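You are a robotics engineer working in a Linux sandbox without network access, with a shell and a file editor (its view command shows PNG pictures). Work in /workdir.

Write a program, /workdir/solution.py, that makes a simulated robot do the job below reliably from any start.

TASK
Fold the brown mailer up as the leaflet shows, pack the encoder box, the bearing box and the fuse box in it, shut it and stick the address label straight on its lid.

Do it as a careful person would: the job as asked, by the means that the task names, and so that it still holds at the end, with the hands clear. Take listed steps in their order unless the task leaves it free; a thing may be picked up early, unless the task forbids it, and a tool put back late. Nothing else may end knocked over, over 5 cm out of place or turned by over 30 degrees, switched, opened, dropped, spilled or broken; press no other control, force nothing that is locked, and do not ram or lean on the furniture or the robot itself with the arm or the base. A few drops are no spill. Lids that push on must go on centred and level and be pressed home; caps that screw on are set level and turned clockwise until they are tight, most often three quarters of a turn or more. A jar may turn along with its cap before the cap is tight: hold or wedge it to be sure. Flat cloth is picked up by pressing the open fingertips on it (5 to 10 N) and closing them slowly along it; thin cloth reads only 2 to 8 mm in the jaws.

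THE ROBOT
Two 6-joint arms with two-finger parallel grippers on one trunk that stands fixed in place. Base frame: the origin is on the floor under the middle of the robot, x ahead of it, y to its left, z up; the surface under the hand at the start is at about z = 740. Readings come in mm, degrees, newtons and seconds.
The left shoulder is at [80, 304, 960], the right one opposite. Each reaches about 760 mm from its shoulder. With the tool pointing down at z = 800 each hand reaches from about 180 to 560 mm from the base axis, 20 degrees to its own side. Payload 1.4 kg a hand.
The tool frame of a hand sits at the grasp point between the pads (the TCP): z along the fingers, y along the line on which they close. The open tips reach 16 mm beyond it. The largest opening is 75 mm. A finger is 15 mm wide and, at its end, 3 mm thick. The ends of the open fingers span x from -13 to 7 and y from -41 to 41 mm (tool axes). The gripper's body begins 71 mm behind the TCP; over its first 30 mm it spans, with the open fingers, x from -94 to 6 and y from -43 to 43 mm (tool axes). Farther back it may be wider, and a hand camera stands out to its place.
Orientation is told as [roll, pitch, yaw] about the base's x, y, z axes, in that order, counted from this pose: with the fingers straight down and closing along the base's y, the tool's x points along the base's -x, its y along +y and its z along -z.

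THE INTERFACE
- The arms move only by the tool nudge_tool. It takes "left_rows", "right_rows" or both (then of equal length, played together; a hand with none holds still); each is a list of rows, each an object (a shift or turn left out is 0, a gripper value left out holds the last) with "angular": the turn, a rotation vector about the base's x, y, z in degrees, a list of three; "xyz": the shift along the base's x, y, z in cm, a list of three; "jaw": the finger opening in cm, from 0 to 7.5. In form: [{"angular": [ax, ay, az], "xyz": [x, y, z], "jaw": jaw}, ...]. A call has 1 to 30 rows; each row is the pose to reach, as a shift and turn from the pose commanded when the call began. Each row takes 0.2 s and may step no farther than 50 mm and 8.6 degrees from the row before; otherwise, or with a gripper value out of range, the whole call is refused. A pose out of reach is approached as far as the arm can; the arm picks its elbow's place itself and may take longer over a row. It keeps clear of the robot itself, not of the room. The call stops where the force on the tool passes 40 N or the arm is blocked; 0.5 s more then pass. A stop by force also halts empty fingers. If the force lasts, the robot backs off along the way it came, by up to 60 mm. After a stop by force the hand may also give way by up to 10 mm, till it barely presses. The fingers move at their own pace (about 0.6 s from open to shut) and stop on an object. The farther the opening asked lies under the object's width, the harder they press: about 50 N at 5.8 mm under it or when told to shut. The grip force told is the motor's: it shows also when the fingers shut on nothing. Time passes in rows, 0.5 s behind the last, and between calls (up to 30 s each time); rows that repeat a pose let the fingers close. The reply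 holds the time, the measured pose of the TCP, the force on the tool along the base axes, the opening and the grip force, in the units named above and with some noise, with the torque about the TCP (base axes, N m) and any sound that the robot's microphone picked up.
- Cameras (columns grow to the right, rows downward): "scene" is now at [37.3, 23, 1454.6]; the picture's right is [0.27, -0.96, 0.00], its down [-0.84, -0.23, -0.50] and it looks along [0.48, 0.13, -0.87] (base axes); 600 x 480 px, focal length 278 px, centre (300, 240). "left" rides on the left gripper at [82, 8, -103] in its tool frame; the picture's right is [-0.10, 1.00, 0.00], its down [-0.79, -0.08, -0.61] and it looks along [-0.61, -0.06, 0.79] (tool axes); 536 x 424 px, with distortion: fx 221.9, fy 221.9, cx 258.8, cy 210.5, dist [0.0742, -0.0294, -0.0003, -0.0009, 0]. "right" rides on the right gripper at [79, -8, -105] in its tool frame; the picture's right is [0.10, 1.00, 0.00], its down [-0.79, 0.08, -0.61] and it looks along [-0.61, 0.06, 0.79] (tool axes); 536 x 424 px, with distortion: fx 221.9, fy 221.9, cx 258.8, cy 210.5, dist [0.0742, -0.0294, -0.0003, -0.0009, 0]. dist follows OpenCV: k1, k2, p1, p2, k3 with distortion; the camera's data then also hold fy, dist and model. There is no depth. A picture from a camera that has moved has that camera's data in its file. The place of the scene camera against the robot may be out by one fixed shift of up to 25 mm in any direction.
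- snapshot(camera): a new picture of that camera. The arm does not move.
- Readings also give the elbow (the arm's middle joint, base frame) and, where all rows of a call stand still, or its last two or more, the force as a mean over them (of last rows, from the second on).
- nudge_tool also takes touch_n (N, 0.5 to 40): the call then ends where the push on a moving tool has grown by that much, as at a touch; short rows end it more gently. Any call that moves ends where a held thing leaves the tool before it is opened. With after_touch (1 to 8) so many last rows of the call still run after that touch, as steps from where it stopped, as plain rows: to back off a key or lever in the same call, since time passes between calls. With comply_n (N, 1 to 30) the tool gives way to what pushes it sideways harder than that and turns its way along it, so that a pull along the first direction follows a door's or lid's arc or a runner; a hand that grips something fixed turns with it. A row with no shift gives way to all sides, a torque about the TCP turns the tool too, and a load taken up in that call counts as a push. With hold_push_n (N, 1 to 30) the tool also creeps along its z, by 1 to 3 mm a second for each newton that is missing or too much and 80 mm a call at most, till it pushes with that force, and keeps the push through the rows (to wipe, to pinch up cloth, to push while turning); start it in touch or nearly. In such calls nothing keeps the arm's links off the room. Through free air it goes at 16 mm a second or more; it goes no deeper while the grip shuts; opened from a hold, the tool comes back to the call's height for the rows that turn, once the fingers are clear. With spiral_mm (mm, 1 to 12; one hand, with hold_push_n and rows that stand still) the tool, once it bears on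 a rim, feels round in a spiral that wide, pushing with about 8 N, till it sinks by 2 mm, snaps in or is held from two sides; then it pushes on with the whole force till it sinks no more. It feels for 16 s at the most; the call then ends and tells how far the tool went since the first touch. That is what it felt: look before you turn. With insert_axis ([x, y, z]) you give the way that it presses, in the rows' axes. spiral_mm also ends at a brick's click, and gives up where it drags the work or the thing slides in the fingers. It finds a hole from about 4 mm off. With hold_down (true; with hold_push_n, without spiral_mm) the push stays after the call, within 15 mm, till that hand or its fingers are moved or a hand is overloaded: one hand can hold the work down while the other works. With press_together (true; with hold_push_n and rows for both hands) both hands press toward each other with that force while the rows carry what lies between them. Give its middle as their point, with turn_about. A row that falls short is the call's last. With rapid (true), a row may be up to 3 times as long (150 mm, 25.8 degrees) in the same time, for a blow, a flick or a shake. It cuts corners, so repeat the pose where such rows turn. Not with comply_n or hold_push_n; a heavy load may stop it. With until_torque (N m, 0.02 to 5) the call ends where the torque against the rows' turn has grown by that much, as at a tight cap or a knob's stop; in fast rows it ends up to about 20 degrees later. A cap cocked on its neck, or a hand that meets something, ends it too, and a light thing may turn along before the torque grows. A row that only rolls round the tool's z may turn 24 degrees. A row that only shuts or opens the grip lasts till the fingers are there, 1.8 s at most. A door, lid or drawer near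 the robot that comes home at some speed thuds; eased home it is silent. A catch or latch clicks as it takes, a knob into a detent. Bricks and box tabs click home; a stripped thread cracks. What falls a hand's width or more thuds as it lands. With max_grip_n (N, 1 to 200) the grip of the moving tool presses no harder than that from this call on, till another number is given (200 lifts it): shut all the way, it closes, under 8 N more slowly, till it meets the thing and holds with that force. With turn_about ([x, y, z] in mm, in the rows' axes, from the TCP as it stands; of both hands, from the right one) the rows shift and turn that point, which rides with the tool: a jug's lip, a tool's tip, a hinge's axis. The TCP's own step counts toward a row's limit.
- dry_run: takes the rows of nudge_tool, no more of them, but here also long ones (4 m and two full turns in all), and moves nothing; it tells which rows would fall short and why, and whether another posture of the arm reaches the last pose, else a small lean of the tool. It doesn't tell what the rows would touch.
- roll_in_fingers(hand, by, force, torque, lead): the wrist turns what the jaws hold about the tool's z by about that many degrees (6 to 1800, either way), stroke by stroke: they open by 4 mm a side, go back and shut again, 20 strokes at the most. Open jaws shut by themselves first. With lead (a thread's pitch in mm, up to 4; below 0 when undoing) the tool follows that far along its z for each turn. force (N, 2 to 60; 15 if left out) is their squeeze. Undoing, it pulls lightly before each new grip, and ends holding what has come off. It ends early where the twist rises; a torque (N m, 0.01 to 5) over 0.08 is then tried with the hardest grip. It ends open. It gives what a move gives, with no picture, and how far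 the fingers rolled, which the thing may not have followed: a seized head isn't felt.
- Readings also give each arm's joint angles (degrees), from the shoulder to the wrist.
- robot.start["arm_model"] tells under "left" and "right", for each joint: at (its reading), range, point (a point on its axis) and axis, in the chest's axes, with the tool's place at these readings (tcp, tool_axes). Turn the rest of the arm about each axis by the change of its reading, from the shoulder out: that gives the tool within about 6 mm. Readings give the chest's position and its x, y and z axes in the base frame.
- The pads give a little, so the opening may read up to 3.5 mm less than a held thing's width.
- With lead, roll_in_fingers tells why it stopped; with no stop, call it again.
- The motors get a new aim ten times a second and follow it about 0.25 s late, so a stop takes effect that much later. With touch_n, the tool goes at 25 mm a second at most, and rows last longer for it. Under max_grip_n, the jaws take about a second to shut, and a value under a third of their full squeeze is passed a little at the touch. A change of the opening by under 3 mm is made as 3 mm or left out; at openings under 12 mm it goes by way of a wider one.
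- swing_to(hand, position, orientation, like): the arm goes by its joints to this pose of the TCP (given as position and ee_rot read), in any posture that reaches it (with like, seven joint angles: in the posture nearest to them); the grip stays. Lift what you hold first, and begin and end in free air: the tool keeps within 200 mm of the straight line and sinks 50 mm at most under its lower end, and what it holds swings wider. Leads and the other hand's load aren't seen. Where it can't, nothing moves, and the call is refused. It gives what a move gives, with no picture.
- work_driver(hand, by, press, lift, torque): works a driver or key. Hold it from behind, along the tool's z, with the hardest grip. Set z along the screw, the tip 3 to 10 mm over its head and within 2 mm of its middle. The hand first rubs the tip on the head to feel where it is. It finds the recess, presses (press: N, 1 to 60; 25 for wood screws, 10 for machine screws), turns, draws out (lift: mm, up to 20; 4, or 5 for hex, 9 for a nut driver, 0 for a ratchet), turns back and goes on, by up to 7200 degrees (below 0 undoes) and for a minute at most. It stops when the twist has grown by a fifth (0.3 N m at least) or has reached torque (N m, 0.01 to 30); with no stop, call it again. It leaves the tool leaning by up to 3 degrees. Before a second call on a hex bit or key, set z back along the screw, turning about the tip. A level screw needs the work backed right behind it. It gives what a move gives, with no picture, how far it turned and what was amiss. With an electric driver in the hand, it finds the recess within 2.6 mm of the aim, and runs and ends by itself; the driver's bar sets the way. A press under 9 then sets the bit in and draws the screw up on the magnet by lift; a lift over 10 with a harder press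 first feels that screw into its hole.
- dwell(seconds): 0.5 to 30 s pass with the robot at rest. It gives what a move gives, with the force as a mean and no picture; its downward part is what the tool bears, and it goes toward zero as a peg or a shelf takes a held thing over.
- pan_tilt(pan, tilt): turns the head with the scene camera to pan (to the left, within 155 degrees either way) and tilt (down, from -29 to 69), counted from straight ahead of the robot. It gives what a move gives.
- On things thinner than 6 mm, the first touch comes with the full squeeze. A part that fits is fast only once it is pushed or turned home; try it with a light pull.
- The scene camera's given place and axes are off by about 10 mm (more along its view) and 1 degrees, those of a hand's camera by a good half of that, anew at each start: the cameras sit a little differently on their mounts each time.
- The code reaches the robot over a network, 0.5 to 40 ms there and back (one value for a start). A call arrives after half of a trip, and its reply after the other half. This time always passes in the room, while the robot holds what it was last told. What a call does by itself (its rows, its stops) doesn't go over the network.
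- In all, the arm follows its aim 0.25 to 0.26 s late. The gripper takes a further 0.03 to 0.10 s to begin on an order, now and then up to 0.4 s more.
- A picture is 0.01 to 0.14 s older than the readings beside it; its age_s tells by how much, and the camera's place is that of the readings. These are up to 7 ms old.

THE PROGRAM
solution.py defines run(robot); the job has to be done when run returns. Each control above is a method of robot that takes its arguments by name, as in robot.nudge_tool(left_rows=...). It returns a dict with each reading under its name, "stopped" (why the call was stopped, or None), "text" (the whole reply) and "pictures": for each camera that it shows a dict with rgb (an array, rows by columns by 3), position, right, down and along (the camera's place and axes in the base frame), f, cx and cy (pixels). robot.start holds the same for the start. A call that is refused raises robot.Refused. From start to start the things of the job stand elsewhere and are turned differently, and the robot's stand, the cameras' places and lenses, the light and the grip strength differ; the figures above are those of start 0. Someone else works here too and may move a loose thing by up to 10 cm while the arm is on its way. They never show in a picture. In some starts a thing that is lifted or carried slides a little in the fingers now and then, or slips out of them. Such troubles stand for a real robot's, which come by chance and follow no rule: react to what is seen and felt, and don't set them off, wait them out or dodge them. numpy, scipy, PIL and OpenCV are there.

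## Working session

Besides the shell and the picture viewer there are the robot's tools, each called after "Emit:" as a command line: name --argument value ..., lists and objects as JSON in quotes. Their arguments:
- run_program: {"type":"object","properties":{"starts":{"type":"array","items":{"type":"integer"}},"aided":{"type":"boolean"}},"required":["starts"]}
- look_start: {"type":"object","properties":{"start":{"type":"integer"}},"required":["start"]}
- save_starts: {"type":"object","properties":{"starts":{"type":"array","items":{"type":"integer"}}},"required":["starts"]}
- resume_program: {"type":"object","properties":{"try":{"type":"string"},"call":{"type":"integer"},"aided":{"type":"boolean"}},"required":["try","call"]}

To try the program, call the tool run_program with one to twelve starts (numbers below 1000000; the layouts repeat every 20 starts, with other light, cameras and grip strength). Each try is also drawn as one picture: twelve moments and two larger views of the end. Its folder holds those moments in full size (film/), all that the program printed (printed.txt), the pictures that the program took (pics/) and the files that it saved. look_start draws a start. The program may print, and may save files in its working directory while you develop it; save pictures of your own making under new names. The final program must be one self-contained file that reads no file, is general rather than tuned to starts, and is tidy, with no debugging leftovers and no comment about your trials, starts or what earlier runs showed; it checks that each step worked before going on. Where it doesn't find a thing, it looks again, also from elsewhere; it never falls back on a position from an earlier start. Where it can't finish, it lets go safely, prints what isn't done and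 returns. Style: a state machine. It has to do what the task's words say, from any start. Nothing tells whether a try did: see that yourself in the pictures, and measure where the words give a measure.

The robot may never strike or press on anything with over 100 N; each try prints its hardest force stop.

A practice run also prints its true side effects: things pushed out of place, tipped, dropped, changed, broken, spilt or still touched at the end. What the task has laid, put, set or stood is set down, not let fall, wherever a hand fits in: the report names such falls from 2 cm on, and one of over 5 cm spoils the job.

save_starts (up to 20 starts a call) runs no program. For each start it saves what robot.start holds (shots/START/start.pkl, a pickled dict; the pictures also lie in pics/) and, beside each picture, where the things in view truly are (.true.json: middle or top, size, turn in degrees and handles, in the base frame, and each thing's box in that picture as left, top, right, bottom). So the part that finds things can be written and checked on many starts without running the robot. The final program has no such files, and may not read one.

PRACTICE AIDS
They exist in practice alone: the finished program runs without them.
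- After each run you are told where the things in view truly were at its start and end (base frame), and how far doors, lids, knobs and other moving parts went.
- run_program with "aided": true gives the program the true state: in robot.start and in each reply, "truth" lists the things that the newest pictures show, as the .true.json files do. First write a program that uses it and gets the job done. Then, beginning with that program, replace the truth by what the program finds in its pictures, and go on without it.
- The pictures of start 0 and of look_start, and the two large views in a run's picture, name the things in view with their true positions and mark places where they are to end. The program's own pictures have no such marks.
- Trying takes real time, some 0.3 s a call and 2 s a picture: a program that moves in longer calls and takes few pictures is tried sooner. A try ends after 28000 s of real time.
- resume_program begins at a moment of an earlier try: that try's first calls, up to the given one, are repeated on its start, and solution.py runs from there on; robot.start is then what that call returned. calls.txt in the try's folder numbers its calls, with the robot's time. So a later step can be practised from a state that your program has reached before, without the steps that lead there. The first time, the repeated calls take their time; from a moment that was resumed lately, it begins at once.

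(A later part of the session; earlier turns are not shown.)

```bash
cd /workdir; ls; wc -l src/*.py expbase.py; cat mk.sh p.sh; cat src/a_geom.py src/b_motion.py
```

```text
__pycache__
cal1.pkl
cal1.py
cal2.py
cal3.pkl
cal3.py
cal4.py
cal5.py
cam.py
exp.py
expbase.py
fit0.py
kin.py
lay.py
lib0.py
mk.sh
old
p.sh
pics
runs
shots
solution.py
src
start0
t1.py
t2.py
v
vt.py
  158 src/a_geom.py
  187 src/b_motion.py
   89 src/c_camera.py
  172 src/d_mailer.py
   44 src/dev.py
  142 src/e_fit.py
  459 expbase.py
 1251 total
#!/bin/bash
cd /workdir; cat src/[a-z]_*.py src/dev.py expbase.py ${1:-exp.py} > solution.py; python3 -m py_compile solution.py
#!/bin/bash
# p.sh [n lines] : printed text of the newest run without the holder's column
d=$(ls -d runs/*|tail -1); sed -E "s/\| ${H:-r} tip[^|]*//" $d/printed.txt | head -${1:-100}
import copy

import cv2
import numpy as np
from scipy.optimize import least_squares
from scipy.spatial.transform import Rotation

X, Y, Z = np.eye(3)
SIDES = ("left", "right")


# ------------------------------------------------------------------ geometry

def unit(v):
    v = np.asarray(v, float)
    return v / np.linalg.norm(v, axis=-1, keepdims=True)


def turn(rotvec):
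    """Matrix of a rotation vector in degrees."""
    return cv2.Rodrigues(np.radians(np.asarray(rotvec, float)))[0]


def rotvec(R):
    return Rotation.from_matrix(R).as_rotvec(degrees=True)


def wrap(deg, period=360.0):
    return (deg + period / 2) % period - period / 2


def cosd(deg):
    return np.cos(np.radians(deg))


def sind(deg):
    return np.sin(np.radians(deg))


class Pose:
    """A rigid frame: origin p (mm) and axes R (columns)."""

    def __init__(self, p=(0, 0, 0), R=np.eye(3)):
        self.p = np.array(p, float)
        self.R = np.array(R, float)

    def __mul__(self, other):
        return Pose(self.p + self.R @ other.p, self.R @ other.R)

    def __call__(self, points):
        return np.asarray(points, float) @ self.R.T + self.p

    def inv(self):
        return Pose(-self.R.T @ self.p, self.R.T)

    def shifted(self, shift):
        return Pose(self.p + shift, self.R)

    def nudged(self, six):
        return Pose(self.p + six[:3], turn(six[3:6]) @ self.R)

    def minus(self, other):
        return np.r_[self.p - other.p, rotvec(self.R @ other.R.T)]

    def toward(self, other, share):
        return self.nudged(other.minus(self) * share)

    @property
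    def yaw(self):
        return np.degrees(np.arctan2(self.R[1, 0], self.R[0, 0]))


def flat_pose(x, y, z, yaw):
    return Pose((x, y, z), turn(Z * yaw))


FINGERS_DOWN = np.diag([-1.0, 1.0, -1.0])


def from_rpy(rpy):
    return Rotation.from_euler("xyz", rpy, degrees=True).as_matrix() @ FINGERS_DOWN


def tool_axes(along, camera_side):
    """Tool axes with the fingers along one direction and the camera toward another."""
    z = unit(along)
    y = unit(np.cross(z, camera_side))
    return np.column_stack([np.cross(y, z), y, z])


# ---------------------------------------------------------------- kinematics

JOINT_MIN = np.array([-148, -88, 15, -88, 2, -118.0])
JOINT_MAX = np.array([173, 118, 175, 88, 178, 118.0])
UPPER_ARM, FOREARM, WRIST = 264.0, np.array([245.0, 0, 60]), 74.0
WRIST_TO_TCP = np.array([44.0, 0, 166.3])
TOOL_AT_ZERO = np.array([[0, 0, 1], [0, 1, 0], [-1, 0, 0.0]])


class Linkage:
    """One arm's kinematics; joint angles in degrees as the robot reads them."""

    def __init__(self, side):
        self.sign = 1 if side == "right" else -1
        self.root = np.array([60.0, -300.0 * self.sign, 960.0])

    def chain(self, q):
        """The tool's pose, and a point and the axis of each joint."""
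        s = self.sign
        R1 = turn(Z * s * q[0])
        R2 = R1 @ turn(Y * q[1])
        R3 = R2 @ turn(Y * (q[2] - 90))
        R4 = R3 @ turn(Y * q[3])
        R5 = R4 @ turn(Z * s * (90 - q[4]))
        R = R5 @ turn(X * s * q[5]) @ TOOL_AT_ZERO
        shoulder = self.root + 20 * R1[:, 0]
        elbow = shoulder + UPPER_ARM * R2[:, 2]
        bend = elbow + R3 @ FOREARM
        wrist = bend + WRIST * R4[:, 0]
        points = np.array([self.root, shoulder, elbow, bend, wrist, wrist])
        axes = np.array([s * Z, R1[:, 1], R1[:, 1], R1[:, 1], -s * R4[:, 2], s * R5[:, 0]])
        return Pose(wrist + R @ WRIST_TO_TCP, R), points, axes

    def forward(self, q):
        return self.chain(q)[0]

    def inverse(self, pose):
        """Joint angles for a pose; beyond reach the elbow's angle comes out under its limit."""
        d = pose.p - pose.R @ WRIST_TO_TCP - self.root
        azimuth = np.degrees(np.arctan2(d[1], d[0]))
        R = turn(-Z * azimuth) @ pose.R
        swing = np.degrees(np.arcsin(np.clip(R[1, 2], -1, 1)))
        pitch = wrap(np.degrees(np.arctan2(-R[2, 2], R[0, 2])) - 90) + 90
        out = np.hypot(d[0], d[1]) - 20 - WRIST * cosd(pitch)
        up = d[2] + WRIST * sind(pitch)
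        fore = np.linalg.norm(FOREARM)
        c = (out ** 2 + up ** 2 - UPPER_ARM ** 2 - fore ** 2) / (2 * UPPER_ARM * fore)
        bend = np.arccos(np.clip(c, -1, 1))
        q2 = np.degrees(np.arctan2(out, up) - np.arctan2(fore * np.sin(bend), UPPER_ARM + fore * np.cos(bend)))
        q3 = np.degrees(bend + np.arctan2(FOREARM[2], FOREARM[0]))
        M = (turn(Y * pitch) @ turn(Z * swing)).T @ R
        roll = np.degrees(np.arctan2(M[1, 0], -M[2, 0]))
        s = self.sign
        return np.array([s * azimuth, q2, q3 - 100 * max(c - 1, 0), pitch - q2 - q3 + 90, 90 - s * swing, s * roll])

    def jacobian(self, q):
        """Metres of the TCP per radian of each joint."""
        pose, points, axes = self.chain(q)
        return np.cross(axes, (pose.p - points) / 1000).T


def hand_parts(width):
    """The hand as convex clouds of points in its tool's axes: two fingers, body, wrist and camera."""
    block = lambda xs, ys, zs: np.array([(x, y, z) for x in xs for y in ys for z in zs], float)
    finger = np.vstack([block((-9, 7), (0, 3), (16,)), block((-32, 7), (0, 6), (-14,)), block((-75, 7), (0, 25), (-53, -70))])
    return [(finger + Y * width / 2) * [1, s, 1] for s in (-1, 1)] + [
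        block((-94, -44, 8), (-55, 0, 55), (-60, -101)), block((-80, -8), (-36, 36), (-101, -200)),
        block((60, 110), (-30, 30), (-90, -135))]

# -------------------------------------------------------------------- motion

PLAY = np.array([0.42, 0.6, 0.95, 1.27, 1.03, 0.82])     # degrees by which friction holds each joint back
PLAY_PER_LOAD = np.array([0.0, 0.1, 0.0, 0.0, 0.0, 0.0])
DROOP = np.array([0.0, -0.25, -0.08, 0.0, 0.0, 0.0])
STIFFNESS = np.array([80.0, 80, 80, 10, 10, 10])         # N m per radian
BACKLASH = np.array([0.18, 0.01, 0.0, 0.02, 0.06, 0.03])
FLEX = 0.07                                              # the links' give, as a share of the motors'
SAG = np.array([0.0, 0.06, 0.03, 0.35, 0.5, 0.1])        # degrees per N m of the arm's own weight
MASSES = np.array([1.5, 1.0, 0.45, 0.4, 0.75])
ROW_MM, ROW_DEG, MAX_ROWS = 48.0, 8.3, 30

# What calibration finds for each arm: joint offsets, the shift and turn of its root, those of its camera.
USUAL_ERRORS = np.r_[np.zeros(10), -0.93, np.zeros(7)]
ERROR_SPREAD = np.r_[1, 0.4, 0.4, 4, 2, 4, 15, 8, 8, 0.25, 0.25, 0.25, 5, 5, 5, 0.5, 0.5, 0.5]


class Step:
    """One row of a hand's path: true pose, opening (mm) and the force (N) to press with."""

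    def __init__(self, pose, jaw=None, push=None):
        self.pose, self.jaw, self.push = pose, jaw, np.zeros(3) if push is None else push


class Arm:
    def __init__(self, side, reading):
        self.side = side
        self.link = Linkage(side)
        self.errors = USUAL_ERRORS.copy()
        self.read(reading)
        self.command = self.link.forward(self.q)
        self.mount = self.command.inv() * View(reading["pictures"][side]).pose
        self.cast = None
        self.heading = np.zeros(6)
        self.goal = self.pose
        self.jaw = self.width

    def read(self, reading):
        get = lambda name: reading[f"{self.side}_{name}"]
        self.q = self.link.inverse(Pose(get("position"), from_rpy(get("ee_rot"))))
        self.force = np.array(get("ft_force"))
        self.width = get("grip_width")
        self.squeeze = get("gripper_force")

    def weight(self, q):
        """The torque (N m) of the arm's own weight at each joint."""
        pose, points, axes = self.link.chain(q)
        centres = np.vstack([(points[1:5] + points[2:]) / 2, pose([-35, 0, -95])])
        torques = np.cross((centres - points[:, None]) / 1000, -9.81 * Z) @ axes[..., None]
        return np.triu(torques[..., 0], -1) @ MASSES

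    def root(self, errors):
        R = turn(errors[9:12])
        return Pose(self.link.root + errors[6:9] - R @ self.link.root, R)

    def tool(self, joints, errors):
        return self.root(errors) * self.link.forward(joints + errors[:6])

    def camera(self, joints, errors):
        return self.tool(joints, errors) * self.mount.nudged(errors[12:])

    @property
    def joints(self):
        """The joint readings with what the gears and links give way."""
        lead = self.link.inverse(self.command) - self.q
        return self.q + SAG * self.weight(self.q) - BACKLASH * np.clip(lead / PLAY, -1, 1) - FLEX * lead

    @property
    def pose(self):
        return self.tool(self.joints, self.errors)

    def joints_for(self, pose):
        q = self.link.inverse(self.root(self.errors).inv() * pose) - self.errors[:6]
        return q - SAG * self.weight(q)

    def margin(self, pose):
        """Degrees left to the nearest joint limit; below zero the pose is out of reach."""
        q = self.joints_for(pose)
        return min((q - JOINT_MIN).min(), (JOINT_MAX - q).min())

    def solids(self):
        """The hand and the forearm as convex clouds of points."""
        pose, points = self.pose, self.link.chain(self.q)[1]
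        cube = np.array([(x, y, z) for x in (-1, 1) for y in (-1, 1) for z in (-1, 1)]) * 42
        links = [np.vstack([a + cube, b + cube]) for a, b in zip(points[1:4], points[2:5])]
        return [pose(part) for part in hand_parts(self.width)] + links

    def commands(self, steps):
        """Poses to command so that the joints, held back by friction, follow the steps."""
        q, poses = self.q.copy(), []
        for step in steps:
            wanted = self.joints_for(step.pose)
            moving = np.abs(wanted - q) > 0.2
            self.heading = np.where(moving, np.sign(wanted - q), 0.7 * self.heading)
            q = np.where(moving, wanted, q)
            torque = self.link.jacobian(wanted).T @ step.push
            play = PLAY + PLAY_PER_LOAD * np.abs(torque - self.weight(wanted))
            aim = wanted + DROOP + self.heading * BACKLASH + (1 + FLEX) * (self.heading * play + np.degrees(torque / STIFFNESS))
            poses.append(self.link.forward(np.clip(aim, JOINT_MIN + 0.5, JOINT_MAX - 0.5)))
        return poses


def line(start, end, mm=40.0, deg=7.0, jaw=None, push=None):
    """Steps along a straight line."""
    d = end.minus(start)
    n = int(max(1, np.ceil(np.linalg.norm(d[:3]) / mm), np.ceil(np.linalg.norm(d[3:]) / deg)))
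    return [Step(start.nudged(d * (i + 1) / n), jaw, push) for i in range(n)]


class Rig:
    """Both arms, moved by true poses."""

    def __init__(self, robot):
        self.robot = robot
        self.arms = {side: Arm(side, robot.start) for side in SIDES}
        self.left, self.right = self.arms["left"], self.arms["right"]
        self.reply = robot.start

    def take(self, reply):
        self.reply = reply
        for arm in self.arms.values():
            arm.read(reply)

    def play(self, paths, settle=0, **options):
        """Runs {arm: steps} together, the shorter path waiting at its end, then rests for some rows."""
        count = max(len(steps) for steps in paths.values()) + settle
        tracks = {}
        for arm, steps in paths.items():
            aims = list(zip(arm.commands(steps), (step.jaw for step in steps)))
            tracks[arm] = [(arm.command, None)] + aims + aims[-1:] * (count - len(steps))
            arm.goal = steps[-1].pose
        rows = []
        for i in range(count):
            gaps = [track[i + 1][0].minus(track[i][0]) for track in tracks.values()]
            parts = int(max(max(np.linalg.norm(g[:3]) / ROW_MM, np.linalg.norm(g[3:]) / ROW_DEG) for g in gaps)) + 1
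            for k in range(1, parts + 1):
                rows.append({arm: (track[i][0].toward(track[i + 1][0], k / parts), track[i + 1][1])
                             for arm, track in tracks.items()})
        for first in range(0, len(rows), MAX_ROWS):
            if not self.send(rows[first:first + MAX_ROWS], options):
                return False
        return True

    def send(self, rows, options):
        arguments = dict(options)
        for arm in rows[0]:
            sent = arguments[f"{arm.side}_rows"] = []
            for row in rows:
                pose, jaw = row[arm]
                d = pose.minus(arm.command)
                sent.append({"xyz": (d[:3] / 10).tolist(), "angular": d[3:].tolist()})
                if jaw is not None:
                    sent[-1]["jaw"] = jaw / 10
                    arm.jaw = jaw
        self.take(self.robot.nudge_tool(**arguments))
        whole = not self.reply["stopped"] and "short" not in self.reply["text"]
        for arm in rows[0]:
            arm.command = rows[-1][arm][0] if whole else arm.link.forward(arm.q)
            if not whole:
                arm.goal = arm.pose
        if not whole:
            print("call cut short:", self.reply["stopped"], [t for t in self.reply["text"].split("\n") if "short" in t])
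        return whole

    def resync(self, arm):
        """After a stop the robot sets its own command: finds it again by rocking the joints in free air."""
        middle, misses = arm.link.inverse(arm.command), []
        for sway in (-2.5, 2.5):
            aim = middle + sway * np.array([0.5, -0.8, 1, -1, 1, 1])
            halfway = arm.command.toward(arm.link.forward(aim), 0.5)
            self.send([{arm: (pose, None)} for pose in [halfway] + [arm.link.forward(aim)] * 3], {})
            misses.append(arm.q + DROOP - aim)
        arm.command = arm.link.forward(aim + np.mean(misses, 0))
        arm.goal = arm.pose

    def go(self, arm, pose, settle=0, **how):
        return self.play({arm: line(arm.goal, pose, **how)}, settle)

    def look(self, arm):
        """A picture from a hand's camera, placed by the calibration, with the arms masked out."""
        view = View(self.robot.snapshot(camera=arm.side)["pictures"][arm.side], arm.cast)
        view.pose, view.joints = arm.camera(arm.joints, arm.errors), arm.joints
        for other in self.arms.values():
            for solid in other.solids()[:3 if other is arm else None]:
                view.hide(solid, 5)
        return view
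```

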